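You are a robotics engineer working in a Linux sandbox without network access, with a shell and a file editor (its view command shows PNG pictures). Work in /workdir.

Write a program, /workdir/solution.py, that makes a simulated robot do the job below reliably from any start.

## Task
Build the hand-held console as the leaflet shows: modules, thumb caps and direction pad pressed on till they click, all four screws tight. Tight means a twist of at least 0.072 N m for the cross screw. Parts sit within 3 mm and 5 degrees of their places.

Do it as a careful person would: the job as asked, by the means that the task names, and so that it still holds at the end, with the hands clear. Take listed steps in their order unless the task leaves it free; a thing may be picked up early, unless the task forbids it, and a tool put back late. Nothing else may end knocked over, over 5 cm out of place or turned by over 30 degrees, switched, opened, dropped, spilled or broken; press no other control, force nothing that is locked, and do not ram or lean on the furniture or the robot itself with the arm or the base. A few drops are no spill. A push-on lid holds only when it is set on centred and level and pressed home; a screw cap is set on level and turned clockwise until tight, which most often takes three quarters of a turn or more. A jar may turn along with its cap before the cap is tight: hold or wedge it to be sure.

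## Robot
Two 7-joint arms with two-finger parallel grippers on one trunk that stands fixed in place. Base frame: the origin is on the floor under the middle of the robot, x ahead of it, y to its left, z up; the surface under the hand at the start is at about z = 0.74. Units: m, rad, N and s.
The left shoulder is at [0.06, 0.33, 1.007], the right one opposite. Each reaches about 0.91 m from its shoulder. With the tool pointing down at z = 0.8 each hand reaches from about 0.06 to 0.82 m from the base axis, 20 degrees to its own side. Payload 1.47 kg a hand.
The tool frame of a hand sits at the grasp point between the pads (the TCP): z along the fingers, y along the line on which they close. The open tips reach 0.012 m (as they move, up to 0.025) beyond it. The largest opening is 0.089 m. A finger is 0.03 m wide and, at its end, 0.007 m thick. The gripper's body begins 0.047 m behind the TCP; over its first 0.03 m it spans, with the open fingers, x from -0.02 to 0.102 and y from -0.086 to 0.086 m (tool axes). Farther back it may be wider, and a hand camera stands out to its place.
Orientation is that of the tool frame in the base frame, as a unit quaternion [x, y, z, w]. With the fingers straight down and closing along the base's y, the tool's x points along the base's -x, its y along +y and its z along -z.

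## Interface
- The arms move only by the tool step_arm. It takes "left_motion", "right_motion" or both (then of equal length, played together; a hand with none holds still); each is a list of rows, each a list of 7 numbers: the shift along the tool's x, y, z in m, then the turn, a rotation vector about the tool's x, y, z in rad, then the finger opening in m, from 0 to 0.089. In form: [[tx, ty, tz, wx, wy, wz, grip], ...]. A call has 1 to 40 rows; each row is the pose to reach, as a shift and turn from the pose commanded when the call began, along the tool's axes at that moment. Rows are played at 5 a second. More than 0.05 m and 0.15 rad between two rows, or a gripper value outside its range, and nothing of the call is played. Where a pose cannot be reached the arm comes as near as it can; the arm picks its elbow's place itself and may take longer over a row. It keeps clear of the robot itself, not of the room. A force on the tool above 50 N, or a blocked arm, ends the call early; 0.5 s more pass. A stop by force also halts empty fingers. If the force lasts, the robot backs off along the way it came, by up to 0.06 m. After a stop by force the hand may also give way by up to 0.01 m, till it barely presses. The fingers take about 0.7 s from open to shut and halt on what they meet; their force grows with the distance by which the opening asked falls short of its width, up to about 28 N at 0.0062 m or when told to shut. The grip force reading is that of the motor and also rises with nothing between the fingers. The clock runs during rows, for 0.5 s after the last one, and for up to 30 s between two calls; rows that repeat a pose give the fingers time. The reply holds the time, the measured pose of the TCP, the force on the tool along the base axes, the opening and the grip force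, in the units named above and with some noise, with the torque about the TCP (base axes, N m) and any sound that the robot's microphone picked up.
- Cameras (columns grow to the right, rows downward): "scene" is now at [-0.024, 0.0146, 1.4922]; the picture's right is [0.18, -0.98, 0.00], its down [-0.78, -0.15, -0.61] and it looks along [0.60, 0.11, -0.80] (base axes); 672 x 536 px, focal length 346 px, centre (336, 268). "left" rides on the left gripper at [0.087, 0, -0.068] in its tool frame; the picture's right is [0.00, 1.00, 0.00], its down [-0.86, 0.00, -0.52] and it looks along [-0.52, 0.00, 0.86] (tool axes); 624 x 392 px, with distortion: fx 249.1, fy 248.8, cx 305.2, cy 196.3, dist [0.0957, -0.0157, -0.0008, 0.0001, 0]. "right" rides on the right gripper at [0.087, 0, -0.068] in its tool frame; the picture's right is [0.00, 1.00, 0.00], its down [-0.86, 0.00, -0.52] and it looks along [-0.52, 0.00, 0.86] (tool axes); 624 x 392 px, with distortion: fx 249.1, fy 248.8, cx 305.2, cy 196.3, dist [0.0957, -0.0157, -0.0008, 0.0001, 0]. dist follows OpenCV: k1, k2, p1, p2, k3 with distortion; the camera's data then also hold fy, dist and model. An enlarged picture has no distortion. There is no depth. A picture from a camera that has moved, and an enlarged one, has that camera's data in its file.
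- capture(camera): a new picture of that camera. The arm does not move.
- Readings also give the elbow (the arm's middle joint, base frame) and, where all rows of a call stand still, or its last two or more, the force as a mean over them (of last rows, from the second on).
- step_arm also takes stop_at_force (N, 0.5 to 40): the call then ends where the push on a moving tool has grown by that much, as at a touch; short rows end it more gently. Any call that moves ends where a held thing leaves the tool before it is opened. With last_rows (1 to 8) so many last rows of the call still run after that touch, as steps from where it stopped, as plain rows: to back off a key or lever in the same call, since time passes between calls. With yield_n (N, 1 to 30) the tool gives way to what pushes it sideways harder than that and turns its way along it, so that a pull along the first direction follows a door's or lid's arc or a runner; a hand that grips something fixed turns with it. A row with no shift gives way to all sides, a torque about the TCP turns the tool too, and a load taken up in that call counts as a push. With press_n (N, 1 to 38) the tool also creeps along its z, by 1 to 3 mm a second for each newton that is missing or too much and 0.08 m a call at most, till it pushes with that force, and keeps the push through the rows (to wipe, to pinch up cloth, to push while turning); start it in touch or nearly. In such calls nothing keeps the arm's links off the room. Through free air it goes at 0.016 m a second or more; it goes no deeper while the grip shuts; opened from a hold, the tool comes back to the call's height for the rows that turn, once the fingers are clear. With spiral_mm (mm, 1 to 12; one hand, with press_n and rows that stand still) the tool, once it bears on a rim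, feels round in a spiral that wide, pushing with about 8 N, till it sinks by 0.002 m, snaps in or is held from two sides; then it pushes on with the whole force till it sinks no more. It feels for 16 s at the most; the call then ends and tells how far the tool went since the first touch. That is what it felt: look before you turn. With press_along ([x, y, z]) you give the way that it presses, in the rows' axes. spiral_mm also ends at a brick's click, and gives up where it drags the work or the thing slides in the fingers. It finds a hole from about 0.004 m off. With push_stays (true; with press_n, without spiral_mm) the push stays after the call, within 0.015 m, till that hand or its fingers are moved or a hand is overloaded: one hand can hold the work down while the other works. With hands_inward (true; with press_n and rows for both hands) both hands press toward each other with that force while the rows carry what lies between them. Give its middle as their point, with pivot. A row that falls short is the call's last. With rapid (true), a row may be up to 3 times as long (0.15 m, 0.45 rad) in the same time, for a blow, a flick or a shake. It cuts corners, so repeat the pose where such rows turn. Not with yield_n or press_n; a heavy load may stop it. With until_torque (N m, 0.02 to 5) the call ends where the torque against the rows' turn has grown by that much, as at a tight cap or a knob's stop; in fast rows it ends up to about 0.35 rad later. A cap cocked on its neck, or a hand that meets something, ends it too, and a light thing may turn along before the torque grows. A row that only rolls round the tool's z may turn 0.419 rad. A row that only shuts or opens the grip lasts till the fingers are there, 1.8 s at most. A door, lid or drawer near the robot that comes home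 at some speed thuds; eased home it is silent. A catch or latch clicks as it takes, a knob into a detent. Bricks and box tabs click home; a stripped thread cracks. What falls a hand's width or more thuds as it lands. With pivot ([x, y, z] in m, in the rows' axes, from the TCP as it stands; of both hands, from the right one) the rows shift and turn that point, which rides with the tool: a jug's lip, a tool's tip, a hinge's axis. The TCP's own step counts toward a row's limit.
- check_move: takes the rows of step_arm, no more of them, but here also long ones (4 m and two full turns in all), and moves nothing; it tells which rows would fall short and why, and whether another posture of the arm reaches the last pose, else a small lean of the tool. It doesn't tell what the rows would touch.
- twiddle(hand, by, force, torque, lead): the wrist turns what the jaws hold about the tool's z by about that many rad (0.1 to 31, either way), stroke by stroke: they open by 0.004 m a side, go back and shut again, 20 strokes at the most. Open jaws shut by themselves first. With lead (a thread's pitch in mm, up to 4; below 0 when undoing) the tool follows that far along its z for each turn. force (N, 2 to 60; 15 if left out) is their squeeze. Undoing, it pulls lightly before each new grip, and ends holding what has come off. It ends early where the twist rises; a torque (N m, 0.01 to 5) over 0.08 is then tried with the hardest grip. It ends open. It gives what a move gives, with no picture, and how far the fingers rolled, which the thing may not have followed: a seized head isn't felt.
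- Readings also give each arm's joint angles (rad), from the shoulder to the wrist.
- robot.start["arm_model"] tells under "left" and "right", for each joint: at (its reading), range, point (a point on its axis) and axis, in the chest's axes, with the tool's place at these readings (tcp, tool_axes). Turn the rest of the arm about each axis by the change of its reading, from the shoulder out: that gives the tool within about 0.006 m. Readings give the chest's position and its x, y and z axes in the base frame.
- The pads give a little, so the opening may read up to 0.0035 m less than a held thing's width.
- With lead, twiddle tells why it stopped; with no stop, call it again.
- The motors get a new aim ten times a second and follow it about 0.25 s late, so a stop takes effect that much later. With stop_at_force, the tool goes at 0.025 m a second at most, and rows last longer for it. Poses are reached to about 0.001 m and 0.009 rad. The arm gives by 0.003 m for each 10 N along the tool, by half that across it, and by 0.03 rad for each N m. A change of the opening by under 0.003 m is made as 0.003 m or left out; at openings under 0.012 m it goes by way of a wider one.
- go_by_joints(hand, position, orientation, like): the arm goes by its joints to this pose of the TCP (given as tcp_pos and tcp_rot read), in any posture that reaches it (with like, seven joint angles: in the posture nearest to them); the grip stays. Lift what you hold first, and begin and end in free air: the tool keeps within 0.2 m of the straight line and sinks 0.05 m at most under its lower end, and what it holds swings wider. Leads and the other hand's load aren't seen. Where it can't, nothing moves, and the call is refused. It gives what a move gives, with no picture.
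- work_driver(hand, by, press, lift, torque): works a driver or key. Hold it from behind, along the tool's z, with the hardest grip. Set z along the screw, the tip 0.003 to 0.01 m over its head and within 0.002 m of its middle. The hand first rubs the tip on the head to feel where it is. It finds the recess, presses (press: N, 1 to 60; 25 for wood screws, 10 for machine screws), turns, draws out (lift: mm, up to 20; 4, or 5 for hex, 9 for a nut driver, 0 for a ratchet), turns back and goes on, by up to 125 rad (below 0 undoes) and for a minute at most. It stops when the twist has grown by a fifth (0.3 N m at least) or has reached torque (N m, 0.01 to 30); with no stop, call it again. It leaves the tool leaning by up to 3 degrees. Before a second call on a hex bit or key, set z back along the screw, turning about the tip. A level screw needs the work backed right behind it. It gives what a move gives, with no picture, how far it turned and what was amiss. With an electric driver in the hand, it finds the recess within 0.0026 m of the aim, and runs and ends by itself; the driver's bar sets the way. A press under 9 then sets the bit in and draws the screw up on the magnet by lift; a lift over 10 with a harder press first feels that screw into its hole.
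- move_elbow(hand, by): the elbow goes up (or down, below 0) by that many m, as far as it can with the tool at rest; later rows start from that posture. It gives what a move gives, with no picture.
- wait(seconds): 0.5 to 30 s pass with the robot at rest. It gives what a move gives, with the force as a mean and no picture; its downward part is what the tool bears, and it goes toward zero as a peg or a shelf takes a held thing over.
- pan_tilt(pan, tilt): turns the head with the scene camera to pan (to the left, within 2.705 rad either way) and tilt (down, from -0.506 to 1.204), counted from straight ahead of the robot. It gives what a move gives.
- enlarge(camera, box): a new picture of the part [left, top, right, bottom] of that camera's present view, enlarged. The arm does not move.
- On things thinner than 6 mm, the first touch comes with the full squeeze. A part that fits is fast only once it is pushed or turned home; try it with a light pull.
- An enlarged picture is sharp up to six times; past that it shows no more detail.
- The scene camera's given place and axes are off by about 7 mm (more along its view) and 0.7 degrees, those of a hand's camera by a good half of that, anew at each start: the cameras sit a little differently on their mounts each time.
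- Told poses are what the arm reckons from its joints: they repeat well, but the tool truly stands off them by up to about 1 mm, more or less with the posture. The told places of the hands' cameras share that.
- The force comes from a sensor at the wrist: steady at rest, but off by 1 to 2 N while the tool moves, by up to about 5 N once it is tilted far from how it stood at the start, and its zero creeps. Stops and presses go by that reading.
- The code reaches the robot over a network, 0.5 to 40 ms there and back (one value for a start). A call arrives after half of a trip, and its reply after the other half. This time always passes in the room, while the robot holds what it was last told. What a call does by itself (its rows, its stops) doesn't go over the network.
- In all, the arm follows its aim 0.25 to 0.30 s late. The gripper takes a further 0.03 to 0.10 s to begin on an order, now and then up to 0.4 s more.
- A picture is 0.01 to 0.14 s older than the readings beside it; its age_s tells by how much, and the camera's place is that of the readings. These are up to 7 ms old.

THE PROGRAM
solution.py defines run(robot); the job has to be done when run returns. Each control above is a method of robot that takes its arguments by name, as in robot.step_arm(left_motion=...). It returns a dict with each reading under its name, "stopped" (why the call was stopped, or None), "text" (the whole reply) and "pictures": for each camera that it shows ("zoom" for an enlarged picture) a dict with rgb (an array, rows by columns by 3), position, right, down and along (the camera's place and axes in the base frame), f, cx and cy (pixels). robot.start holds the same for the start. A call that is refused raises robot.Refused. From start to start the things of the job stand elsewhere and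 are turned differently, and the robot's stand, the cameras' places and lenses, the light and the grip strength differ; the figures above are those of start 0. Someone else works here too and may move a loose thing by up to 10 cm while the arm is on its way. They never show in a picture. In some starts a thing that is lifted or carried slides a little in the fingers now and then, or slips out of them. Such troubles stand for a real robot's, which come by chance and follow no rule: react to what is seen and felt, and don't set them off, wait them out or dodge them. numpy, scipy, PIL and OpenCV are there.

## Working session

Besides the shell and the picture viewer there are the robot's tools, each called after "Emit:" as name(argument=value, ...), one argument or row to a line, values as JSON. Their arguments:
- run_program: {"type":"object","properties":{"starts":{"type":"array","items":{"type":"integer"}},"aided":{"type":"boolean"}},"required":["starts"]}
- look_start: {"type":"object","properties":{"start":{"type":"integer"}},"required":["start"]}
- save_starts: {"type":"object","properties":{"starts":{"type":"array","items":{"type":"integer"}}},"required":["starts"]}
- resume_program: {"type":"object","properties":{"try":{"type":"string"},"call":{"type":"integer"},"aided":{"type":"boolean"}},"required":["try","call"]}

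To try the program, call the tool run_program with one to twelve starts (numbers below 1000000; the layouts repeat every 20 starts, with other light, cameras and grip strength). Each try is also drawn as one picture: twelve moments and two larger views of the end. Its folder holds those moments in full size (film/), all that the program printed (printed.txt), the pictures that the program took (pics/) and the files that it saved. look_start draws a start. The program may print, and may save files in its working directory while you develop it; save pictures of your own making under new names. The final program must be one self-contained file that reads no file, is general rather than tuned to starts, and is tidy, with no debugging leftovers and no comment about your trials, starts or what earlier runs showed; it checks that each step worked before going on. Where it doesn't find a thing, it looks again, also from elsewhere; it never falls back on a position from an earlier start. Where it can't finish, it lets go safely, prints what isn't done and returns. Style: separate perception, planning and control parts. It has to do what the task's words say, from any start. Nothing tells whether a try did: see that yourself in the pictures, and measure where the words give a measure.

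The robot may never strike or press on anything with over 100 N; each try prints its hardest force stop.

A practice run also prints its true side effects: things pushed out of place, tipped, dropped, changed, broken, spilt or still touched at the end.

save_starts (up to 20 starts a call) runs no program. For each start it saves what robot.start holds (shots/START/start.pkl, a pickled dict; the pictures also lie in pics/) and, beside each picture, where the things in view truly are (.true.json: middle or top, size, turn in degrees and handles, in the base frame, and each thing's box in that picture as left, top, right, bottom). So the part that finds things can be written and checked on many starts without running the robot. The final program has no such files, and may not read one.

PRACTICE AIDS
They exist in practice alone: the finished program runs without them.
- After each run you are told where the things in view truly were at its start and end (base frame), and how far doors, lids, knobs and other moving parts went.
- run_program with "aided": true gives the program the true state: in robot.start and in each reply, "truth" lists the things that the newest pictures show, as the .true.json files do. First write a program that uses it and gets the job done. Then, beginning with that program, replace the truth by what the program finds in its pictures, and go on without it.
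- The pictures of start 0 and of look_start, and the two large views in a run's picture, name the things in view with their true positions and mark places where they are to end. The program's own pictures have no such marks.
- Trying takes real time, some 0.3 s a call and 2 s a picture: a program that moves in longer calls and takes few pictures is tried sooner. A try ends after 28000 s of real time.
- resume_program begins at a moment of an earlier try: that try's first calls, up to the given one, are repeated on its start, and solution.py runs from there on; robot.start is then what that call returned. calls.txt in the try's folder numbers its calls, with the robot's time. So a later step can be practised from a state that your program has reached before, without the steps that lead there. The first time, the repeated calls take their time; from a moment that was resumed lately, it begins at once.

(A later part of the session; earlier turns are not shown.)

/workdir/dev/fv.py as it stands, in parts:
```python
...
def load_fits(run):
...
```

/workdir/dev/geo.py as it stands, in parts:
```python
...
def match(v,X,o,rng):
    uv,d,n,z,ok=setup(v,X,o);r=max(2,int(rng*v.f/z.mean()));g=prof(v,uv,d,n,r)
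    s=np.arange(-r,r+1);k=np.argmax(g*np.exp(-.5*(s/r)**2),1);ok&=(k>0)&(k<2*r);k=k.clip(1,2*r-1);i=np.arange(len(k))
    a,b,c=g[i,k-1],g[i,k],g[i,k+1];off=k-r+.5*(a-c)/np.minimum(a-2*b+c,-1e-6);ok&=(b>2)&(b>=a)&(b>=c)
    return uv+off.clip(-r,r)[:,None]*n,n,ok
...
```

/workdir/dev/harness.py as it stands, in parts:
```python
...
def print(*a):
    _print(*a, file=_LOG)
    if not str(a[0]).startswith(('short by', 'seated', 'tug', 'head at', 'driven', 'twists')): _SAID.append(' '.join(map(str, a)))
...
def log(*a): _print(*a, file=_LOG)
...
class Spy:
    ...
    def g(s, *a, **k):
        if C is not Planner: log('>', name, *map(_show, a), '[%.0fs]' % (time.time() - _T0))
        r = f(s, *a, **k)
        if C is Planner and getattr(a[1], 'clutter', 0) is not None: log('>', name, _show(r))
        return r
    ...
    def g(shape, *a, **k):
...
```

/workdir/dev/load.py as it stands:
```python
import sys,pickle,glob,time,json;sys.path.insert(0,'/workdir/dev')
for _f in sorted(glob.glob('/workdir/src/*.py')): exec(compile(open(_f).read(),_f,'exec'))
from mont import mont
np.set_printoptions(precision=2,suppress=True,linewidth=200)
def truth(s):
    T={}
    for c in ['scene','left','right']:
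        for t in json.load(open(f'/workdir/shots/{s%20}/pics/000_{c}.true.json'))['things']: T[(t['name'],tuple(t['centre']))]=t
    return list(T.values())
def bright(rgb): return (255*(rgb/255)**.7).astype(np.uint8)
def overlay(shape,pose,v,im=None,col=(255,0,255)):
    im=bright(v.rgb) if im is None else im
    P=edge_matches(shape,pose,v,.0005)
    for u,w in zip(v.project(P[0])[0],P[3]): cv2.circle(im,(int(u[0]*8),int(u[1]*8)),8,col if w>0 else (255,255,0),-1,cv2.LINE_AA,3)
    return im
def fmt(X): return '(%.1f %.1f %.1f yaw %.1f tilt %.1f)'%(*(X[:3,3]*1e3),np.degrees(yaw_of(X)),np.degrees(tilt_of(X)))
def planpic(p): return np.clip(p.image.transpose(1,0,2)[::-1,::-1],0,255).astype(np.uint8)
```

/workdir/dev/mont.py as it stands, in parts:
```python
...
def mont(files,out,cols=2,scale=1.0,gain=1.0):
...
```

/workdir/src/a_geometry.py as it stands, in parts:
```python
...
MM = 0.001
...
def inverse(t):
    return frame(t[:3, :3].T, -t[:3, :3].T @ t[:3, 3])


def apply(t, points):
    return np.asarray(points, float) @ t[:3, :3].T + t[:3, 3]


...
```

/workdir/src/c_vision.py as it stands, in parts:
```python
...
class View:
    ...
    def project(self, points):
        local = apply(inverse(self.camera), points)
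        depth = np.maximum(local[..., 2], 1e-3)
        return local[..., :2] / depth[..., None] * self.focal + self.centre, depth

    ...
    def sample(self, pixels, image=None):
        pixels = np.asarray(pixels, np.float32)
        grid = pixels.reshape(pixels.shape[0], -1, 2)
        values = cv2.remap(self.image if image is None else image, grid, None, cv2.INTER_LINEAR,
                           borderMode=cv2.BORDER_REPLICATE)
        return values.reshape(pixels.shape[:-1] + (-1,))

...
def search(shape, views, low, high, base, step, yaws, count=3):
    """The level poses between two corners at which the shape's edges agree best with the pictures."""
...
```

Emit:
run_program(
  starts=[1,2,4,5],
)

```text
start 1: the program ran to its end; ended at 651 s after 614 calls; force stops 0; side effects: none; picture: runs/049_start1/film.png
truly, at the start (base frame, m): beige back shell middle [0.572, 0.199, 0.76], turned -85.0 degrees; silver flat battery middle [0.568, -0.144, 0.745], turned -102.0 degrees; green main board middle [0.699, 0.168, 0.77], turned -96.0 degrees; black screen middle [0.715, 0.398, 0.757], turned -88.0 degrees; teal front shell middle [0.604, 0.471, 0.754], turned 90.0 degrees; round speaker middle [0.502, -0.144, 0.744], turned 49.0 degrees; round speaker middle [0.596, -0.274, 0.744], turned 82.0 degrees; blue processor module middle [0.406, 0.185, 0.747], turned -146.0 degrees; red amplifier module middle [0.395, -0.17, 0.747], turned 154.0 degrees; black thumb cap middle [0.576, -0.038, 0.748], turned 74.0 degrees; black thumb cap middle [0.297, -0.178, 0.748], turned -53.0 degrees; orange direction pad middle [0.659, -0.207, 0.747], turned 99.0 degrees; cross screw middle [0.551, -0.082, 0.744], turned -97.0 degrees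; cross screw middle [0.48, -0.227, 0.744], turned -100.0 degrees; cross screw middle [0.529, 0.033, 0.744], turned -155.0 degrees; cross screw middle [0.637, -0.329, 0.744], turned -132.0 degrees
truly, at the end (base frame, m): beige back shell middle [0.322, 0.015, 0.76], turned -85.0 degrees; silver flat battery middle [0.33, 0.015, 0.748], turned -85.0 degrees; green main board middle [0.326, 0.015, 0.769], turned -85.0 degrees; black screen middle [0.715, 0.398, 0.757], turned -88.0 degrees; teal front shell middle [0.604, 0.471, 0.754], turned 90.0 degrees; round speaker middle [0.296, -0.045, 0.747], turned 23.0 degrees; round speaker middle [0.286, 0.07, 0.747], turned 86.0 degrees; blue processor module middle [0.324, 0.04, 0.766], turned -86.0 degrees; red amplifier module middle [0.328, -0.017, 0.763], turned -85.0 degrees; black thumb cap middle [0.576, -0.038, 0.748], turned 74.0 degrees; black thumb cap middle [0.297, -0.178, 0.748], turned -53.0 degrees; orange direction pad middle [0.659, -0.207, 0.747], turned 99.0 degrees; cross screw middle [0.551, -0.082, 0.744], turned -97.0 degrees; cross screw middle [0.48, -0.227, 0.744], turned -100.0 degrees; cross screw middle [0.529, 0.033, 0.744], turned -155.0 degrees; cross screw middle [0.637, -0.329, 0.744], turned -132.0 degrees
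setback: the processor module does not click home
setback: the processor module is no longer where it was
setback: the processor module is no longer where it was
setback: the processor module is no longer where it was
setback: the fingers met something beside the processor module
FAILED fit the processor module

start 2: the program ran to its end; ended at 1129 s after 1014 calls; force stops 0; side effects: none; picture: runs/049_start2/film.png
truly, at the start (base frame, m): beige back shell middle [0.42, 0.087, 0.76], turned -23.0 degrees; silver flat battery middle [0.636, -0.401, 0.745], turned 118.0 degrees; green main board middle [0.694, 0.071, 0.77], turned -90.0 degrees; black screen middle [0.681, 0.26, 0.757], turned -90.0 degrees; teal front shell middle [0.496, 0.369, 0.754], turned -47.0 degrees; round speaker middle [0.437, -0.086, 0.744], turned -67.0 degrees; round speaker middle [0.515, -0.103, 0.744], turned 67.0 degrees; blue processor module middle [0.527, -0.264, 0.747], turned 144.0 degrees; red amplifier module middle [0.627, 0.047, 0.747], turned 80.0 degrees; black thumb cap middle [0.62, -0.034, 0.748], turned 156.0 degrees; black thumb cap middle [0.525, -0.371, 0.748], turned -161.0 degrees; orange direction pad middle [0.425, -0.182, 0.747], turned 126.0 degrees; cross screw middle [0.482, -0.2, 0.744], turned 9.0 degrees; cross screw middle [0.6, 0.158, 0.744], turned 68.0 degrees; cross screw middle [0.705, -0.066, 0.744], turned 133.0 degrees; cross screw middle [0.603, -0.321, 0.744], turned -145.0 degrees
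truly, at the end (base frame, m): beige back shell middle [0.411, 0.09, 0.76], turned -22.0 degrees; silver flat battery middle [0.415, 0.097, 0.748], turned -22.0 degrees; green main board middle [0.413, 0.093, 0.769], turned -22.0 degrees; black screen middle [0.413, 0.093, 0.774], turned -23.0 degrees; teal front shell middle [0.412, 0.09, 0.769], turned -22.0 degrees; round speaker middle [0.346, 0.084, 0.747], turned -35.0 degrees; round speaker middle [0.453, 0.039, 0.747], turned 44.0 degrees; blue processor module middle [0.391, 0.103, 0.763], turned -22.0 degrees; red amplifier module middle [0.444, 0.081, 0.763], turned -23.0 degrees; black thumb cap middle [0.62, -0.034, 0.748], turned 156.0 degrees; black thumb cap middle [0.525, -0.371, 0.748], turned -161.0 degrees; orange direction pad middle [0.425, -0.182, 0.747], turned 126.0 degrees; cross screw middle [0.292, 0.09, 0.785], turned -83.0 degrees; cross screw middle [0.462, -0.079, 0.744], turned 169.0 degrees; cross screw middle [0.496, 0.006, 0.785], turned -69.0 degrees; cross screw middle [0.531, 0.09, 0.785], turned -50.0 degrees
setback: the speaker is no longer where it was
setback: the screw slipped out of the fingers
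setback: the hand met something on its way down
setback: the hand met something on its way down
setback: the hand met something on its way down
setback: the hand met something on its way down
FAILED fit the screw

start 4: the program ran to its end; ended at 2102 s after 1491 calls; force stops 0; side effects: none; picture: runs/049_start4/film.png
truly, at the start (base frame, m): beige back shell middle [0.39, 0.203, 0.76], turned -158.0 degrees; silver flat battery middle [0.362, -0.26, 0.745], turned 138.0 degrees; green main board middle [0.649, 0.249, 0.766], turned 180.0 degrees; black screen middle [0.707, 0.383, 0.757], turned -85.0 degrees; teal front shell middle [0.531, 0.496, 0.754], turned 130.0 degrees; round speaker middle [0.623, 0.123, 0.744], turned 41.0 degrees; round speaker middle [0.602, -0.337, 0.744], turned 87.0 degrees; blue processor module middle [0.533, -0.158, 0.747], turned -145.0 degrees; red amplifier module middle [0.611, -0.221, 0.747], turned 144.0 degrees; black thumb cap middle [0.575, -0.068, 0.748], turned -99.0 degrees; black thumb cap middle [0.504, 0.007, 0.748], turned 141.0 degrees; orange direction pad middle [0.324, -0.034, 0.747], turned -158.0 degrees; cross screw middle [0.431, -0.231, 0.744], turned 53.0 degrees; cross screw middle [0.427, 0.044, 0.744], turned -178.0 degrees; cross screw middle [0.62, 0.07, 0.744], turned 159.0 degrees; cross screw middle [0.548, 0.154, 0.744], turned -133.0 degrees
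truly, at the end (base frame, m): beige back shell middle [0.398, -0.111, 0.76], turned -153.0 degrees; green main board middle [0.399, -0.115, 0.769], turned -153.0 degrees; black screen middle [0.399, -0.115, 0.774], turned 27.0 degrees; teal front shell middle [0.397, -0.112, 0.769], turned -153.0 degrees; round speaker middle [0.332, -0.11, 0.747], turned -42.0 degrees; blue processor module middle [0.42, -0.104, 0.763], turned -153.0 degrees; red amplifier module middle [0.37, -0.13, 0.763], turned -153.0 degrees; black thumb cap middle [0.331, -0.171, 0.785], turned -132.0 degrees; black thumb cap middle [0.484, -0.093, 0.785], turned 138.0 degrees; orange direction pad middle [0.468, -0.062, 0.782], turned 117.0 degrees; cross screw middle [0.319, -0.202, 0.781], turned 79.0 degrees; cross screw middle [0.278, -0.121, 0.781], turned 178.0 degrees; cross screw middle [0.476, -0.021, 0.781], turned 148.0 degrees; cross screw middle [0.517, -0.102, 0.781], turned 147.0 degrees; panel trestle middle [0.514, -0.737, 0.755], turned -90.0 degrees; black memory chip middle [0.524, 0.68, 0.745], turned 0.0 degrees
setback: the speaker slipped out of the fingers
setback: the battery slipped out of the fingers
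setback: the battery is no longer where it was
setback: the screw is not driven home
DONE

start 5: the program ran to its end; ended at 1709 s after 1215 calls; force stops 0; side effects: none; picture: runs/049_start5/film.png
truly, at the start (base frame, m): beige back shell middle [0.629, -0.032, 0.76], turned -85.0 degrees; silver flat battery middle [0.606, -0.23, 0.745], turned 57.0 degrees; green main board middle [0.419, -0.087, 0.765], turned 94.0 degrees; black screen middle [0.751, 0.196, 0.757], turned -82.0 degrees; teal front shell middle [0.516, 0.317, 0.754], turned -94.0 degrees; round speaker middle [0.641, -0.318, 0.744], turned 170.0 degrees; round speaker middle [0.477, -0.231, 0.744], turned 91.0 degrees; blue processor module middle [0.445, -0.424, 0.747], turned -34.0 degrees; red amplifier module middle [0.45, -0.058, 0.747], turned 138.0 degrees; black thumb cap middle [0.47, -0.35, 0.748], turned -136.0 degrees; black thumb cap middle [0.531, -0.223, 0.748], turned -131.0 degrees; orange direction pad middle [0.53, -0.287, 0.747], turned 39.0 degrees; cross screw middle [0.751, -0.172, 0.744], turned -15.0 degrees; cross screw middle [0.807, -0.102, 0.744], turned 65.0 degrees; cross screw middle [0.394, -0.247, 0.744], turned -55.0 degrees; cross screw middle [0.527, -0.373, 0.744], turned 96.0 degrees
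truly, at the end (base frame, m): beige back shell middle [0.422, 0.099, 0.76], turned -5.0 degrees; silver flat battery middle [0.423, 0.108, 0.748], turned -5.0 degrees; green main board middle [0.423, 0.103, 0.769], turned -6.0 degrees; black screen middle [0.423, 0.104, 0.774], turned -6.0 degrees; teal front shell middle [0.422, 0.1, 0.769], turned -5.0 degrees; round speaker middle [0.362, 0.074, 0.747], turned -105.0 degrees; round speaker middle [0.477, 0.063, 0.747], turned -153.0 degrees; red amplifier module middle [0.455, 0.1, 0.763], turned -6.0 degrees; black thumb cap middle [0.339, 0.131, 0.785], turned -82.0 degrees; black thumb cap middle [0.51, 0.114, 0.785], turned -92.0 degrees; orange direction pad middle [0.336, 0.096, 0.782], turned 85.0 degrees; cross screw middle [0.528, 0.044, 0.781], turned 27.0 degrees; cross screw middle [0.537, 0.134, 0.781], turned 58.0 degrees; cross screw middle [0.316, 0.155, 0.781], turned 28.0 degrees
DONE
```

```bash
cd /workdir; for s in 1 2 4 5; do echo == $s; ./sm 049_start$s; done
```

```text
== 1
1:T 0 lay out the back shell;ck 123
125:T 1 speaker;sb -0.16;seat 0.28 0.28 0.34 0.95;ck 165
178:T 2 speaker;sb 1.39;seat 0.04 -0.16 0.08 0.95;ck 204
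226:T 3 battery;sb 0.63;seat -0.03 0.64 -0.19 0.95;ck 240
273:T 4 main board;sb 0.28;seat 0.38 -0.29 -0.35 0.84;ck 291
328:T 5 amplifier module;sb 6.47;seat -0.29 -0.1 -0.09 0.94;ck 351
398:T 6 processor module;sb 5.81;468:!the processor module does not click home;509:!the processor module is no longer where it was;550:!the processor module is no longer where it was;592:!the processor module is no longer where it was;638:!the fingers met something beside the processor module;
== 2
1:T 0 lay out the back shell;ck 91
99:T 1 speaker;119:!the speaker is no longer where it was;sb 0.08;seat 0.05 0.3 0.1 0.94;ck 178
192:T 2 speaker;sb 0.53;seat 0.07 -0.22 0.41 0.96;ck 217
241:T 3 battery;sb -0.42;seat -0.22 -0.13 -1.17 0.91;ck 256
290:T 4 main board;sb 0.58;seat 0.43 -0.03 -0.32 0.87;ck 300
338:T 5 amplifier module;sb 6.87;seat 0.14 -0.01 0.06 0.91;ck 395
432:T 6 processor module;sb 5.85;seat -0.58 0.05 -0.31 0.9;ck 456
500:T 7 screen;sb 0.08;seat 0.5 -0.01 -0.37 0.92;ck 513
559:T 8 front shell;sb 3.09;seat -0.2 -0.79 0.64 0.9;ck 565
613:T 9 screw;sb 0.67;seat -0.03 0.07 0.19 0.66;ck 632
682:T 10 screw;sb -1.18;seat -0.08 -0.16 0.44 0.9;ck 681
740:T 11 screw;sb 5.34;sb 5.34;795:tug -0.4;811:!the screw slipped out of the fingers;872:!the hand met something on its way down;935:!the hand met something on its way down;997:!the hand met something on its way down;1056:!the hand met something on its way down;
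== 4
1:T 0 lay out the back shell;ck 113
121:T 1 speaker;sb 0.09;seat 0.19 -0.41 0.11 0.97;ck 152
169:T 2 speaker;206:!the speaker slipped out of the fingers;253: REFUSED go_by_joints it found no way there; nothing moved;sb 0.17;seat -0.15 -0.15 0. 0.91;ck 282
309:T 3 battery;333:!the battery slipped out of the fingers;371:!the battery is no longer where it was;sb 5.29;sb 5.29;tug 0.199;sb 4.81;sb 1.31;seat 0.53 0.84 -0.02 0.87;ck 440
477:T 4 main board;sb 3.37;sb 0.77;seat -0.06 0.27 -0.22 0.84;ck 493
534:T 5 amplifier module;sb 6.68;seat -0.59 0.02 0.37 0.97;ck 554
603:T 6 processor module;sb 6.39;seat -0.43 -0.44 -0.52 0.97;ck 663
715:T 7 screen;sb -0.81;seat -0.04 -0.32 -0.3 0.95;ck 715
770:T 8 front shell;sb 3.21;seat -0.05 -0.15 0.7 0.93;ck 764
822:T 9 screw;sb 0.64;seat 0.05 0.1 0.32 0.95;ck 832
892:T 10 screw;sb -0.76;seat 0.34 0.22 0.05 0.94;ck 882
951:T 11 screw;sb 0.3;seat -0.18 -0.11 -0.07 0.88;ck 937
1015:T 12 screw;sb 0.57;seat -0.04 0.33 0.37 0.8;ck 985
1072:T 13 tighten;head 0.0;driven False -43.2 [ 7.8 0.13 177.29];1160:!the screw is not driven home;head 6.6;driven True 0.9 [ 5.1 1.17 176.95];ck 1151
1239:T 14 tighten;head 6.0;driven True -2.9 [ 2.54 0.44 172.77];ck 1204
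1298:T 15 tighten;head 6.9;driven True 1.2 [ 3.43 0.39 169.53];ck 1259
1359:T 16 tighten;head 6.8;driven True -2.9 [ 3.61 0.43 169.29];ck 1313
1419:T 17 put the screwdriver back;ck 1350
1455:T 18 direction pad;sb 0.88;seat -0.21 0.12 -0.75 0.98;ck 1396
1510:T 19 thumb cap;sb 2.09;seat 0.1 0.13 0.85 1.0;ck 1438
1561:T 20 thumb cap;sb 1.58;seat 0.01 -0.28 1. 0.88;ck 1485;
== 5
1:T 0 lay out the back shell;ck 126
130:T 1 speaker;sb 0.2;seat 0.46 0.23 0.68 0.86;ck 165
180:T 2 speaker;sb -0.01;seat 0.31 -0.25 0.08 0.92;ck 202
226:T 3 battery;sb 4.29;sb 0.39;seat -0.19 0.54 0.2 0.82;ck 241
277:T 4 main board;sb 0.5;seat 0.35 0.14 -0.06 0.8;ck 288
329:T 5 amplifier module;sb 5.99;seat -0.35 0.02 0.14 0.95;ck 360
405:T 6 processor module;sb 5.96;seat -0.33 -0.09 -0.06 0.86;ck 421
474:T 7 screen;sb -0.18;seat -0.18 -0.12 0.33 0.92;ck 472
529:T 8 front shell;sb 2.9;seat -0.18 -1.03 1.12 0.91;ck 517
576:T 9 screw;sb -0.41;seat -0.26 -0.41 0.68 0.95;ck 575
636:T 10 screw;sb -1.58;seat -0.08 0.58 0.05 0.93;ck 619
689:T 11 screw;sb 3.42;sb 1.32;seat -0.12 0.17 -0.01 0.9;ck 721
800:T 12 screw;sb -1.65;seat -0.99 0.27 0.79 0.91;ck 770
858:T 13 tighten;head 7.6;driven True 1.0 [ -1.95 0.18 180.2 ];ck 873
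963:T 14 tighten;head 6.0;driven True 0.7 [ -2.83 0.08 179.51];ck 929
1025:T 15 tighten;head 7.9;driven True 1.6 [ -5.6 0.15 181.96];ck 980
1082:T 16 tighten;head 6.9;driven True 0.7 [ -7.68 -0.01 180.12];ck 1035
1143:T 17 put the screwdriver back;ck 1070
1177:T 18 direction pad;sb 3.97;sb 0.67;seat -1.05 0.48 -0.67 0.96;ck 1117
1234:T 19 thumb cap;sb 6.18;sb 1.78;seat -0.81 0.28 0.75 0.91;ck 1165
1292:T 20 thumb cap;sb 3.37;seat -0.27 -0.79 0.88 0.91;ck 1209;
```

```bash
cd /workdir; ./ln 049_start1 430 468 175; ./lg 049_start1 "does not click" 28 150
```

```text
 #377 t436 go_b r [0.8 0.02 0.05 2.44 0.01 0.68 -0.8] p [328.8 -22.4 833.9] F [-0.4 0.2 -0.1] M [-20. -60. 0.] w39.8 g18 
 held_fit processor module [378] (327.7 -21.4 806.3 yaw -85.6 tilt 2.0) q0.85 s82 moved [-0.33 -0.13 -0.05 -3.71 33.15 3.03]
 track main board [379, 380] (325.4 14.2 752.5 yaw -85.2 tilt 0.2) q0.94 s194 moved [0.01 0.06 -0.43 -3.11 1.75 2.06]
 #381 t438 step r 3x[60.3 0.41 0.15 0.72 -33.68 -7.14 32.] p [324.4 37.4 833.8] F [-0.6 0.1 -0.3] M [0. -70. 0.] w39.8 g18 
 #382 t440 step r 4x[1.38 0.42 39.76 -1.58 -6.83 8.42 32.] sf5 p [324.3 37.8 794.3] F [-0.4 0. -0.2] M [0. -50. 10.] w39.8 g18 
 held_fit processor module [383] (323.8 37.2 767.0 yaw -85.0 tilt 2.2) q0.95 s90 moved [0.49 0.02 -0.48 -2.75 -37.34 -5.65]
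 settle_fit main board [379, 380, 384, 385] (325.4 14.2 752.7 yaw -85.2 tilt 0.2) q0.86 s278 moved [-0.06 -0.01 0.17 -0.28 -3.04 -0.61]
> lower right processor module (323.7 37.5 781.7 yaw 94.6 tilt 179.4) [333s]
 #386 t441 step r 2x[0 32.] p [324.5 38. 794.7] F [-0.4 0. 0.] M [10. -50. 10.] w39.8 g18 
 #387 t442 step r 2x[-0.34 -0.26 3.53 8.77 36.41 3.65 32.] p [325.2 36.9 790.1] F [-0.4 0.1 -0.4] M [-10. -50. 10.] w39.8 g18 
 #388 t443 step r 2x[0.68 -0.89 -1.08 0.29 0.66 -4.67 32.] p [323.8 38.1 791.5] F [-0.4 0. -0.4] M [0. -70. 0.] w39.8 g18 
 #389 t444 step r 2x[-0.63 0.43 0.31 0.28 0.7 3.8 32.] p [324.2 37.4 791.] F [-0.3 0.1 -0.2] M [0. -50. 0.] w39.8 g18 
 #390 t446 step r 17x[-0.01 0.1 9.81 0. 0. 0. 32.] sf3.0 p [324.3 37.7 788.4] F [-0.5 0.3 0.] M [0. -80. 0.] w39.8 g18 STOP9
 #391 t447 step r 2x[0 32.] p [324.3 37.6 788.5] F [-0.4 0.3 0.] M [-20. -60. 0.] w39.8 g18 
short by 5.81
 #392 t449 step r 7x[0 32.] {pn10, 'yield_n': 1} p [324.6 38.1 787.4] F [0.4 -1. 9.6] M [60. 0. 90.] w39.8 g18 
 #393 t451 step r 5x[0 32.] {pn8, 'yield_n': 1} p [324.6 38.2 787.4] F [-0.8 -0.2 8.2] M [40. -20. 30.] w39.8 g18 
 #394 t452 step r 5x[0 32.] {pn3, 'yield_n': 1} p [324.3 37.6 787.6] F [0.7 1. 2.9] M [-20. -90. 20.] w39.8 g18 
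 #395 t454 step r 5x[0 32.] {pn1, 'yield_n': 1} p [324.4 37.3 787.6] F [-0.3 0. 0.7] M [-30. -80. 0.] w39.8 g18 
 #396 t455 step r 2x[0 47.] p [324.1 37.1 787.4] F [-0.4 0.3 -0.1] M [-30. -60. 0.] w46.8 g0 
 #397 t456 step r 5x[0. 0. -12. 0. 0. 0. 47.] p [324.1 37.2 799.3] F [-0.3 0. -0.1] M [10. -40. 0.] w46.8 g0 
 #398 t458 step r 3x[0.16 -0.55 -31.34 0. 0. 0. 47.] p [324.3 36.4 830.5] F [-0.4 0.2 -0.3] M [-20. -50. 0.] w46.8 g0 
> press_home right processor module (323.4 37.8 760.3 yaw -85.5 tilt 0.6) [348s]
 #399 t459 step r 2x[0 0.] p [324. 36.6 830.3] F [-0.5 0.1 -0.1] M [-10. -70. 0.] w0.0 g22 
 #400 t460 step r 1x[1.16 0.19 -0.96 -17.42 -5.08 0.04 0.] p [324.1 38.2 831.4] F [-0.5 -0.1 -0.2] M [20. -80. 0.] w0.0 g21 
 #401 t461 step r 3x[-0.37 -0.03 25.2 0.69 2.68 0.05 0.] sf5 p [324.5 37.6 806.5] F [-0.6 0. -0.2] M [0. -80. 10.] w0.0 g21 
 #402 t464 step r 24x[0.04 -0.01 14. 0. 0. 0. 0.] sf3.0 p [324.3 38.1 800.6] F [-0.4 -0.1 0.4] M [10. -60. 10.] w0.0 g21 STOP14
 #403 t466 step r 7x[0 0.] {pn10, 'yield_n': 1} p [325.2 38.2 800.2] F [-0.2 -0.5 10.1] M [100. -40. 10.] w0.0 g20 
 #404 t468 step r 7x[0 0.] {pn18, 'yield_n': 1} p [325.1 36.8 799.] F [-1.9 -3.4 17.8] M [130. -10. 20.] w0.0 g20 
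 #405 t470 step r 7x[0 0.] {pn26, 'yield_n': 1} p [325.2 36.3 798.6] F [-0.4 -2.6 26.3] M [260. -70. 20.] w0.0 g20 
 #406 t472 step r 7x[0 0.] {pn34, 'yield_n': 1} p [325.3 35.5 798.] F [-0.3 -3. 32.5] M [350. -20. -150.] w0.0 g20 
 #407 t474 step r 5x[0 0.] {pn25, 'yield_n': 1} p [325.4 35. 797.7] F [0.5 -2. 25.4] M [310. -100. 10.] w0.0 g20 
 #408 t475 step r 5x[0 0.] {pn15, 'yield_n': 1} p [325.2 34.7 797.5] F [1.2 -0.8 15.8] M [240. -110. -20.] w0.0 g20 
 #409 t477 step r 5x[0 0.] {pn8, 'yield_n': 1} p [324.7 33.8 797.6] F [-0.5 -0.8 8.3] M [130. -110. 10.] w0.0 g20 
 #410 t478 step r 5x[0 0.] {pn3, 'yield_n': 1} p [324.1 33.3 797.5] F [-0.1 -0.3 3.8] M [50. -100. -20.] w0.0 g20 
 #411 t480 step r 5x[0 0.] {pn1, 'yield_n': 1} p [322.5 33. 797.6] F [-0.8 -0.7 0.2] M [30. -90. -10.] w0.0 g21 
 #412 t481 step r 4x[0. 0. -12. 0. 0. 0. 0.] p [323.3 31.7 809.5] F [-0.7 0. -0.7] M [10. -90. -20.] w0.0 g21 
 #413 t482 step r 2x[3.19 -0.14 -23. 0. 0. 0. 0.] p [323.2 31.3 832.2] F [-0.7 -0.1 -0.4] M [30. -100. -10.] w0.0 g21 
setback: the processor module does not click home
setback: the processor module does not click home
> take_stock [371s]
> clear_hands [371s]
> look_over_bench [372s]
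 head [ -3.71 -0.92 1.97 1.23 -10.13 -6.15] 7
> find_console [381s]
 track back shell [432, 433] (320.9 13.4 740.0 yaw -85.1 tilt 0.1) q0.90 s375 moved [ 0.64 2. 0.3 -1.65 -0.51 1.32]
> install processor module [387s]
> find processor module [387s]
> inspect processor module (323.4 37.8 760.3 yaw -85.5 tilt 0.6) [387s]
 recognise processor module [435, 436] (324.5 37.5 739.7 yaw -87.1) q0.57 s23 rating 0.57 moved 
 best_turn processor module [437, 438] (324.5 37.5 739.7 yaw -87.1) q0.70 s28 rating 0.70 moved [-0. -0. 0. 0. 0. 0.]
> to_seat way 87.88 left w40 slant 0.00 to (322.9 37.4 755.7 yaw -85.1 tilt 0.1)
> look_over_bench [391s]
 head [ -3.71 -0.92 1.97 1.23 -10.13 -6.15] 7
> to_relay way 86.25 right w40 slant 0.30 to (456.0 68.0 740.0 yaw -120.0)
> pick processor module way 86.25 right w40 slant 0.30 to (456.0 68.0 740.0 yaw -120.0) [400s]
 track processor module [456, 457] (323.5 36.9 740.2 yaw -85.7 tilt 0.1) q0.85 s34 moved [ 0.52 -1.02 0.41 -0.15 -1.62 24.87]
 settle_fit processor module [456, 457, 460] (323.5 37.1 740.5 yaw -85.8 tilt 0.2) q0.55 s33 moved [-0.2 0. 0.36 -1.09 -1.06 -2.27]
 settle_fit processor module [460] (323.5 36.8 740.8 yaw -85.7 tilt 0.2) q0.16 s3 moved [ 0.27 0. 0.31 -0.22 0.48 3.39]
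setback: the processor module is no longer where it was
> take_stock [405s]
> clear_hands [405s]
> look_over_bench [407s]
 head [ -3.71 -0.92 1.97 1.23 -10.13 -6.15] 7
> find_console [415s]
 track back shell [480, 481] (321.0 13.3 739.8 yaw -85.1 tilt 0.1) q0.90 s377 moved [ 2.62 -0.16 -0.17 -2.09 -0.44 0.03]
> install processor module [419s]
```

```bash
cd /workdir; cat dev/mont.py | head -20; ls runs/049_start1/pics | grep -v json | awk -F_ '$1>=376 && $1<=461' | tr '\n' ' '; cd runs/049_start1/pics; python3 /workdir/dev/mont.py 2 1 0.7 383_*.png 384_*.png 437_*.png 456_*.png; ls /workdir/pics/m.png
```

```text
import sys,glob
from PIL import Image
def mont(files,out,cols=2,scale=1.0,gain=1.0):
    ims=[Image.open(f).convert('RGB') if isinstance(f,str) else Image.fromarray(f) for f in files]
    w=int(max(i.width for i in ims)*scale);h=int(max(i.height for i in ims)*scale)
    M=Image.new('RGB',(w*cols,h*((len(ims)+cols-1)//cols)))
    for k,i in enumerate(ims):
        if scale!=1: i=i.resize((int(i.width*scale),int(i.height*scale)),Image.LANCZOS)
        if gain!=1: i=i.point(lambda v:int(255*(v/255)**(1/gain)))
        M.paste(i,((k%cols)*w,(k//cols)*h))
    M.save(out)
if __name__=='__main__':
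    mont(sys.argv[4:],'/workdir/pics/m.png',int(sys.argv[1]),float(sys.argv[2]),float(sys.argv[3]))
386_zoom.png 387_zoom.png 389_zoom.png 390_zoom.png 395_zoom.png 396_zoom.png 397_zoom.png 398_zoom.png 407_zoom.png 408_zoom.png 412_zoom.png 419_zoom.png 420_zoom.png 421_zoom.png 424_zoom.png 425_zoom.png 426_zoom.png /workdir/pics/m.pngTraceback (most recent call last):
  File "/workdir/dev/mont.py", line 13, in <module>
    mont(sys.argv[4:],'/workdir/pics/m.png',int(sys.argv[1]),float(sys.argv[2]),float(sys.argv[3]))
    ~~~~^^^^^^^^^^^^^^^^^^^^^^^^^^^^^^^^^^^^^^^^^^^^^^^^^^^^^^^^^^^^^^^^^^^^^^^^^^^^^^^^^^^^^^^^^^^
  File "/workdir/dev/mont.py", line 4, in mont
    ims=[Image.open(f).convert('RGB') if isinstance(f,str) else Image.fromarray(f) for f in files]
         ~~~~~~~~~~^^^
    fp = builtins.open(filename, "rb")
FileNotFoundError: [Errno 2] No such file or directory: '383_*.png'
```

View /workdir/pics/m.png

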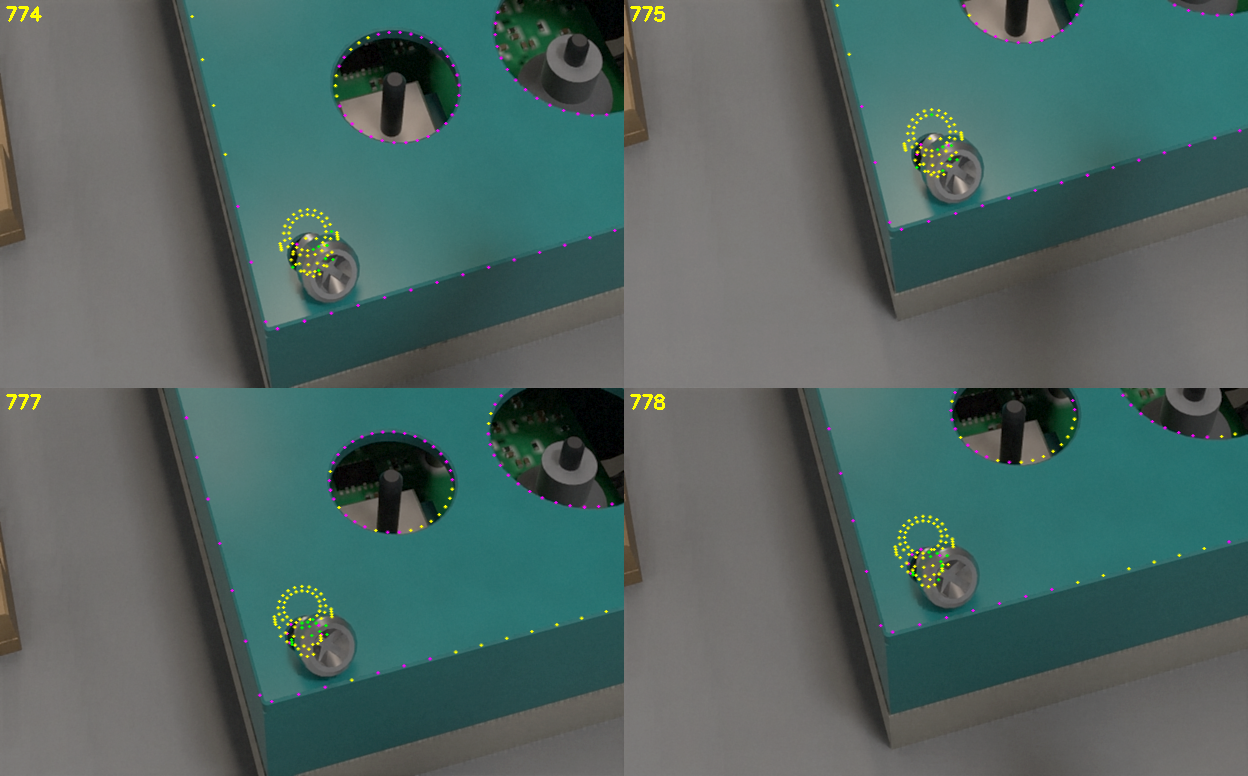

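```bash
cd /workdir; cat dev/fv.py; python3 dev/fv.py 049_start1 383 384 437 456
```

```text
exec(open('/workdir/dev/load.py').read())
from PIL import Image
import os
SHAPES = {s.name + ('*' if isinstance(s, Turned) else ''): s for s in list(globals().values()) if isinstance(s, Shape)}
def load_fits(run):
    run=glob.glob(f'/workdir/runs/{run}*')[0]
    F=pickle.load(open(run+'/fits.pkl','rb'));files=sorted(glob.glob(run+'/pics/*.png'))
    index={}
    for f in files:
        j=json.load(open(f[:-4]+'.json'))
        j=j.get('camera',j) if isinstance(j.get('camera'),dict) else j
        index.setdefault((tuple(np.round(j['position'],4)),round(j['cx'],1),round(j['cy'],1)),[]).append(f)
    def views(entry):
        out=[]
        for n,p,m,c in entry[4]:
            fs=index[(tuple(np.round(p['position'],4)),round(p['cx'],1),round(p['cy'],1))]
            v=View(dict(p,rgb=np.array(Image.open(fs[-1]).convert('RGB'))),m,c);v.n=n;out.append(v)
        return out
    return F,views
def last_with(F,n): return [e for e in F if any(v[0]==n for v in e[4])]
if __name__=='__main__' and len(sys.argv)>2:
    F,views=load_fits(sys.argv[1]);ims=[]
    for n in map(int,sys.argv[2:]):
        E=last_with(F,n);v=[v for v in views(E[-1]) if v.n==n][0];im=None
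        for k,(name,e) in enumerate({e[1]:e for e in E}.items()):
            sh,X=SHAPES[name],e[2]
            if isinstance(sh,Lying): sh,X=sh.body,X@sh.own
            im=overlay(sh,X,v,im,[(255,0,255),(0,255,0),(0,128,255)][k%3])
        cv2.putText(im,str(n),(5,20),0,.6,(255,255,0),2);ims.append(im)
    mont(ims,'/workdir/pics/m.png',2 if len(ims)<5 else 3,1 if len(ims)<5 else .8)
```

View /workdir/pics/m.png

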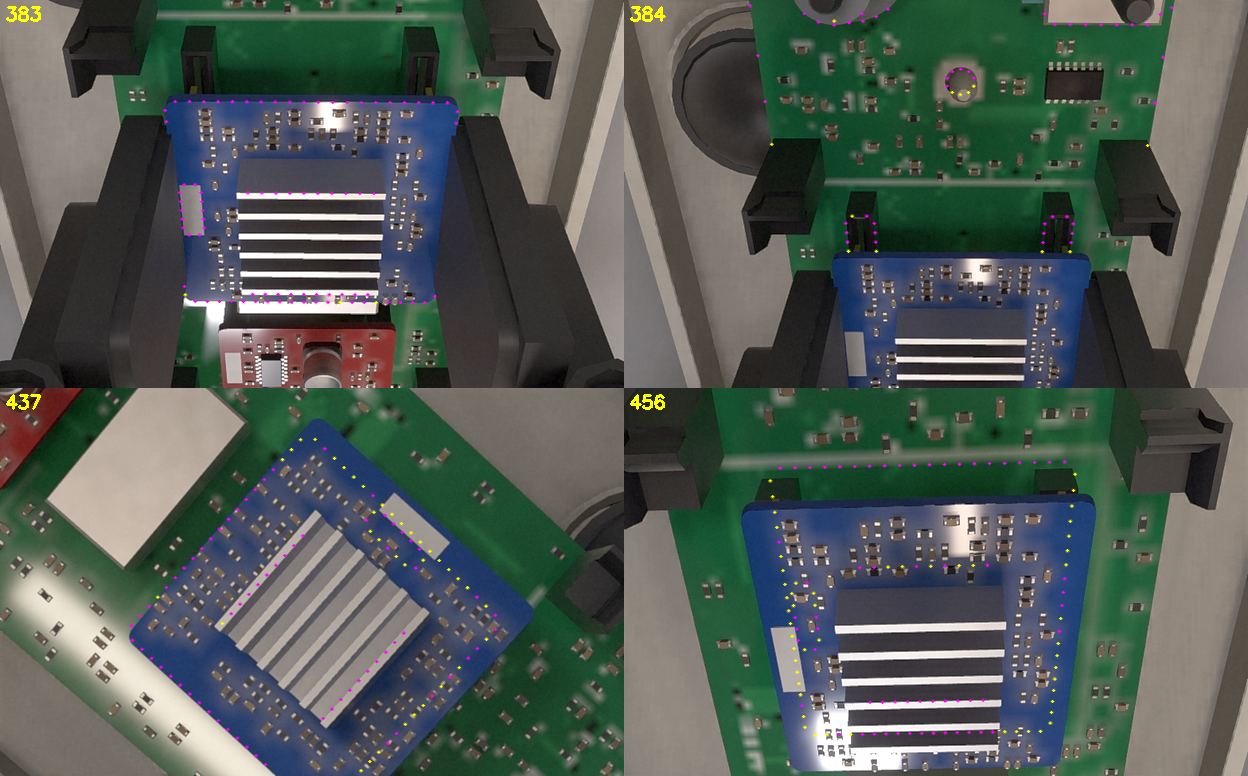

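```bash
cd /workdir; cat > dev/pr.py <<'EOF'
import sys,re,glob
for f in sorted(sum([glob.glob(f'/workdir/runs/{r}*/log.txt') for r in sys.argv[1:]],[])):
    cur=None;out=''
    for l in open(f):
        m=re.match(r'> lower (\w+) (.*) \(',l)
        if m:
            if cur: print(out)
            cur=m[2] if m[2].split()[0] in('amplifier','processor','direction','thumb') else None; out=f.split('/')[-2]+' '+m[2][:4];z0=None;continue
        if not cur: continue
        m=re.search(r'p \[ *([-\d.]+) +([-\d.]+) +([-\d.]+) *\]',l)
        if m: z=float(m[3])
        if l.startswith('short by'): out+=' sb'+l.split()[2]; z0=z
        if l.startswith('> press_home'): out+=' |'
        if 'stop_at_force' in l and '|' in out: z0=z
        m=re.search(r"'press_n': (\d+)",l)
        if m and int(m[1])>=10 and int(m[1]) not in (25,15) or (m and int(m[1])==6): out+=' %s:%.1f'%(m[1],z-z0)
        if 'heard' in l: out+='*'
        if l.startswith(('seated','setback')): print(out+' '+l[:7]);cur=None
EOF
python3 dev/pr.py 049 040 03 047; grep -h "held_fit \(proc\|ampl\)" runs/049*/log.txt runs/040*/log.txt | sed 's/  */ /g; s/held_fit//; s/module//; s/(.*)//' | cut -c1-90
```

```text
040_start0 ampl sb6.02 10:-1.1 | 10:-2.1 18:-8.9* seated 
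040_start0 proc sb5.24 10:-1.3 | 10:-4.4 18:-8.5* seated 
040_start3 ampl sb5.82 10:-0.5 | 10:-2.6 18:-8.4* seated 
040_start3 proc sb5.36 10:-0.7 | 10:-5.3 18:-8.9* seated 
047_start0 dire sb0.6 10:-0.4 19:-2.1* seated 
047_start0 thum sb1.6 6:-0.3 11:-1.3* seated 
047_start0 thum sb1.53 6:-0.3 11:-1.8* seated 
049_start1 ampl sb6.47 10:-0.9 | 10:-2.9 18:-8.9* seated 
049_start1 proc sb5.81 10:-1.1 | 10:-0.4 18:-1.6 26:-2.0 34:-2.6 setback
049_start2 ampl sb6.87 10:-2.7 | 10:-0.7 18:-4.3* seated 
049_start2 proc sb5.85 10:-1.5 | 10:-3.9 18:-8.6* seated 
049_start4 ampl sb6.68 10:-1.1 | 10:-2.0 18:-9.2* seated 
049_start4 proc sb6.39 10:-1.9 | 10:-1.0 18:-5.2* seated 
049_start4 dire sb0.88 10:-0.3 19:-2.3* seated 
049_start4 thum sb2.09 6:-0.3 11:-1.5* seated 
049_start4 thum sb1.58 6:-0.2 11:-1.1* seated 
049_start5 ampl sb5.99 10:-1.3 | 10:-2.4 18:-5.7 26:-9.2* seated 
049_start5 proc sb5.96 10:-1.9 | 10:-0.6 18:-4.3* seated 
049_start5 dire sb3.97 sb0.67 10:-0.6 19:-2.0* seated 
049_start5 thum sb6.18 sb1.78 6:-0.2 11:-1.4* seated 
049_start5 thum sb3.37 6:-1.5* seated 
  amplifier  [313]  q0.92 s76 moved [-0.06 -0.01 0.07 -0.94 4.31 -5.57]
  amplifier  [318]  q0.95 s79 moved [ 0.06 -0.01 0.05 -0.07 -6.01 1.63]
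  processor  [378]  q0.85 s82 moved [-0.33 -0.13 -0.05 -3.71 33.15 3.03]
  processor  [383]  q0.95 s90 moved [ 0.49 0.02 -0.48 -2.75 -37.34 -5.65]
  amplifier  [356]  q0.90 s74 moved [-0.11 0.11 -0. 10.85 -2.3 11.61]
  amplifier  [361]  q0.90 s74 moved [-0.01 0.04 0.04 0.94 -2.2 1.26]
  processor  [416]  q0.96 s91 moved [-0.1 -0.15 -0.18 -7.19 0.29 -6.64]
  processor  [422]  q0.99 s94 moved [ 0.05 0.04 -0.02 2.59 -1.89 1.28]
  amplifier  [515]  q0.91 s77 moved [ -0.18 -0.19 0.13 -12.84 0.7 -15.75]
  amplifier  [521]  q0.96 s81 moved [-0.26 -0.03 0.2 0.28 -0.29 2.79]
  processor  [589]  q0.93 s76 moved [ 2.08 0.47 0.43 36.66 -10.72 -4.9 ]
  processor  [623]  q0.96 s91 moved [-0.16 -0.03 0.06 -7.42 2.82 -9.02]
  processor  [629]  q0.95 s90 moved [ 0.02 0. -0.01 -0.55 -0.05 0.84]
  amplifier  [322]  q0.84 s78 moved [ 0.24 -0.12 0.23 9.96 7.59 18.37]
  amplifier  [327]  q0.87 s78 moved [-0.04 0.18 0.08 9.74 -2.46 10.78]
  processor  [383]  q0.83 s83 moved [-0.01 -0.25 0.04 1.21 -4.31 -0.98]
  processor  [388]  q0.89 s88 moved [0.04 0.12 0.06 5.12 1.37 9.19]
  amplifier  [281]  q0.86 s80 moved [ -0.19 -0.07 0. -11.24 0.62 -8.86]
  amplifier  [286]  q0.88 s81 moved [ 0.22 -0.14 -0.09 -7.66 -6.76 -5.13]
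  processor  [342]  q0.95 s91 moved [ 0.41 0.01 -0.1 5.43 0.45 13.44]
  processor  [347]  q0.87 s82 moved [-0.34 0.06 0.36 -0.88 31.69 -3.9 ]
  amplifier  [356]  q0.80 s74 moved [ 0.64 -0.03 0.15 9.65 -6.67 9.02]
  amplifier  [361]  q0.83 s78 moved [-0.19 0.04 0.17 -0.17 1.53 -3. ]
  processor  [415]  q0.75 s78 moved [-0.48 0.07 0.29 12.03 26.88 -5.95]
  processor  [420]  q0.84 s81 moved [-0.09 -0.11 0.09 -5.88 -2.11 0.66]
```

```bash
cd /workdir; cat dev/load.py | head -20; cat > /tmp/p1.py <<'EOF'
import sys; sys.argv=['x']
exec(open('/workdir/dev/fv.py').read())
F,views=load_fits('049_start2')
E=[e for e in F if e[1]=='processor module' and e[0] in('best_turn','settle_fit')]
ims=[]
for e in (E[0],E[-1]):
    v=views(e)[-1];X=e[2]
    xs=np.arange(-24,24,.08)*MM
    for z in (14.6,):
        P=np.stack([*np.meshgrid(xs,xs),np.full((len(xs),len(xs)),z*MM)],-1)
        im=v.sample(v.project(apply(X,P))[0],v.rgb).copy()
        for t in range(-20,21,2):
            c=int((t+24)/.08);cv2.line(im,(c,0),(c,12 if t%10 else 30),(255,255,0),1);cv2.line(im,(0,c),(12 if t%10 else 30,c),(255,255,0),1)
        ims.append(im)
        prof=im[250:350].mean((0,2));g=np.abs(np.gradient(prof))
        print([round(xs[k]*1e3,2) for k in range(1,len(g)-1) if g[k]>=g[k-1] and g[k]>g[k+1] and g[k]>4 and abs(xs[k])<.015], inverse(X)@np.r_[v.eye,1])
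mont(ims,'/workdir/pics/m.png',2)
EOF
python3 /tmp/p1.py
```

```text
import sys,pickle,glob,time,json;sys.path.insert(0,'/workdir/dev')
for _f in sorted(glob.glob('/workdir/src/*.py')): exec(compile(open(_f).read(),_f,'exec'))
from mont import mont
np.set_printoptions(precision=2,suppress=True,linewidth=200)
def truth(s):
    T={}
    for c in ['scene','left','right']:
        for t in json.load(open(f'/workdir/shots/{s%20}/pics/000_{c}.true.json'))['things']: T[(t['name'],tuple(t['centre']))]=t
    return list(T.values())
def bright(rgb): return (255*(rgb/255)**.7).astype(np.uint8)
def overlay(shape,pose,v,im=None,col=(255,0,255)):
    im=bright(v.rgb) if im is None else im
    P=edge_matches(shape,pose,v,.0005)
    for u,w in zip(v.project(P[0])[0],P[3]): cv2.circle(im,(int(u[0]*8),int(u[1]*8)),8,col if w>0 else (255,255,0),-1,cv2.LINE_AA,3)
    return im
def fmt(X): return '(%.1f %.1f %.1f yaw %.1f tilt %.1f)'%(*(X[:3,3]*1e3),np.degrees(yaw_of(X)),np.degrees(tilt_of(X)))
def planpic(p): return np.clip(p.image.transpose(1,0,2)[::-1,::-1],0,255).astype(np.uint8)
[np.float64(-14.8), np.float64(-14.56), np.float64(-13.52), np.float64(-13.28), np.float64(-10.0), np.float64(-9.76), np.float64(-8.96), np.float64(-8.64), np.float64(-6.24), np.float64(-5.2), np.float64(-4.96), np.float64(-2.64), np.float64(-2.4), np.float64(-1.44), np.float64(-1.2), np.float64(1.12), np.float64(1.36), np.float64(2.4), np.float64(4.48), np.float64(4.96), np.float64(5.2), np.float64(5.44), np.float64(6.16), np.float64(8.16), np.float64(8.72), np.float64(8.96), np.float64(10.0), np.float64(11.6), np.float64(11.84), np.float64(12.88), np.float64(13.12), np.float64(14.56), np.float64(14.8)] [0.   0.   0.19 1.  ]
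[np.float64(-10.0), np.float64(-9.28), np.float64(-8.96), np.float64(-6.56), np.float64(-6.16), np.float64(-5.12), np.float64(-2.4), np.float64(-1.36), np.float64(1.04), np.float64(1.44), np.float64(2.16), np.float64(2.4), np.float64(5.2), np.float64(5.92), np.float64(6.16), np.float64(8.64), np.float64(9.04), np.float64(9.28), np.float64(10.08), np.float64(13.44)] [-0.09 -0.    0.12  1.  ]
```

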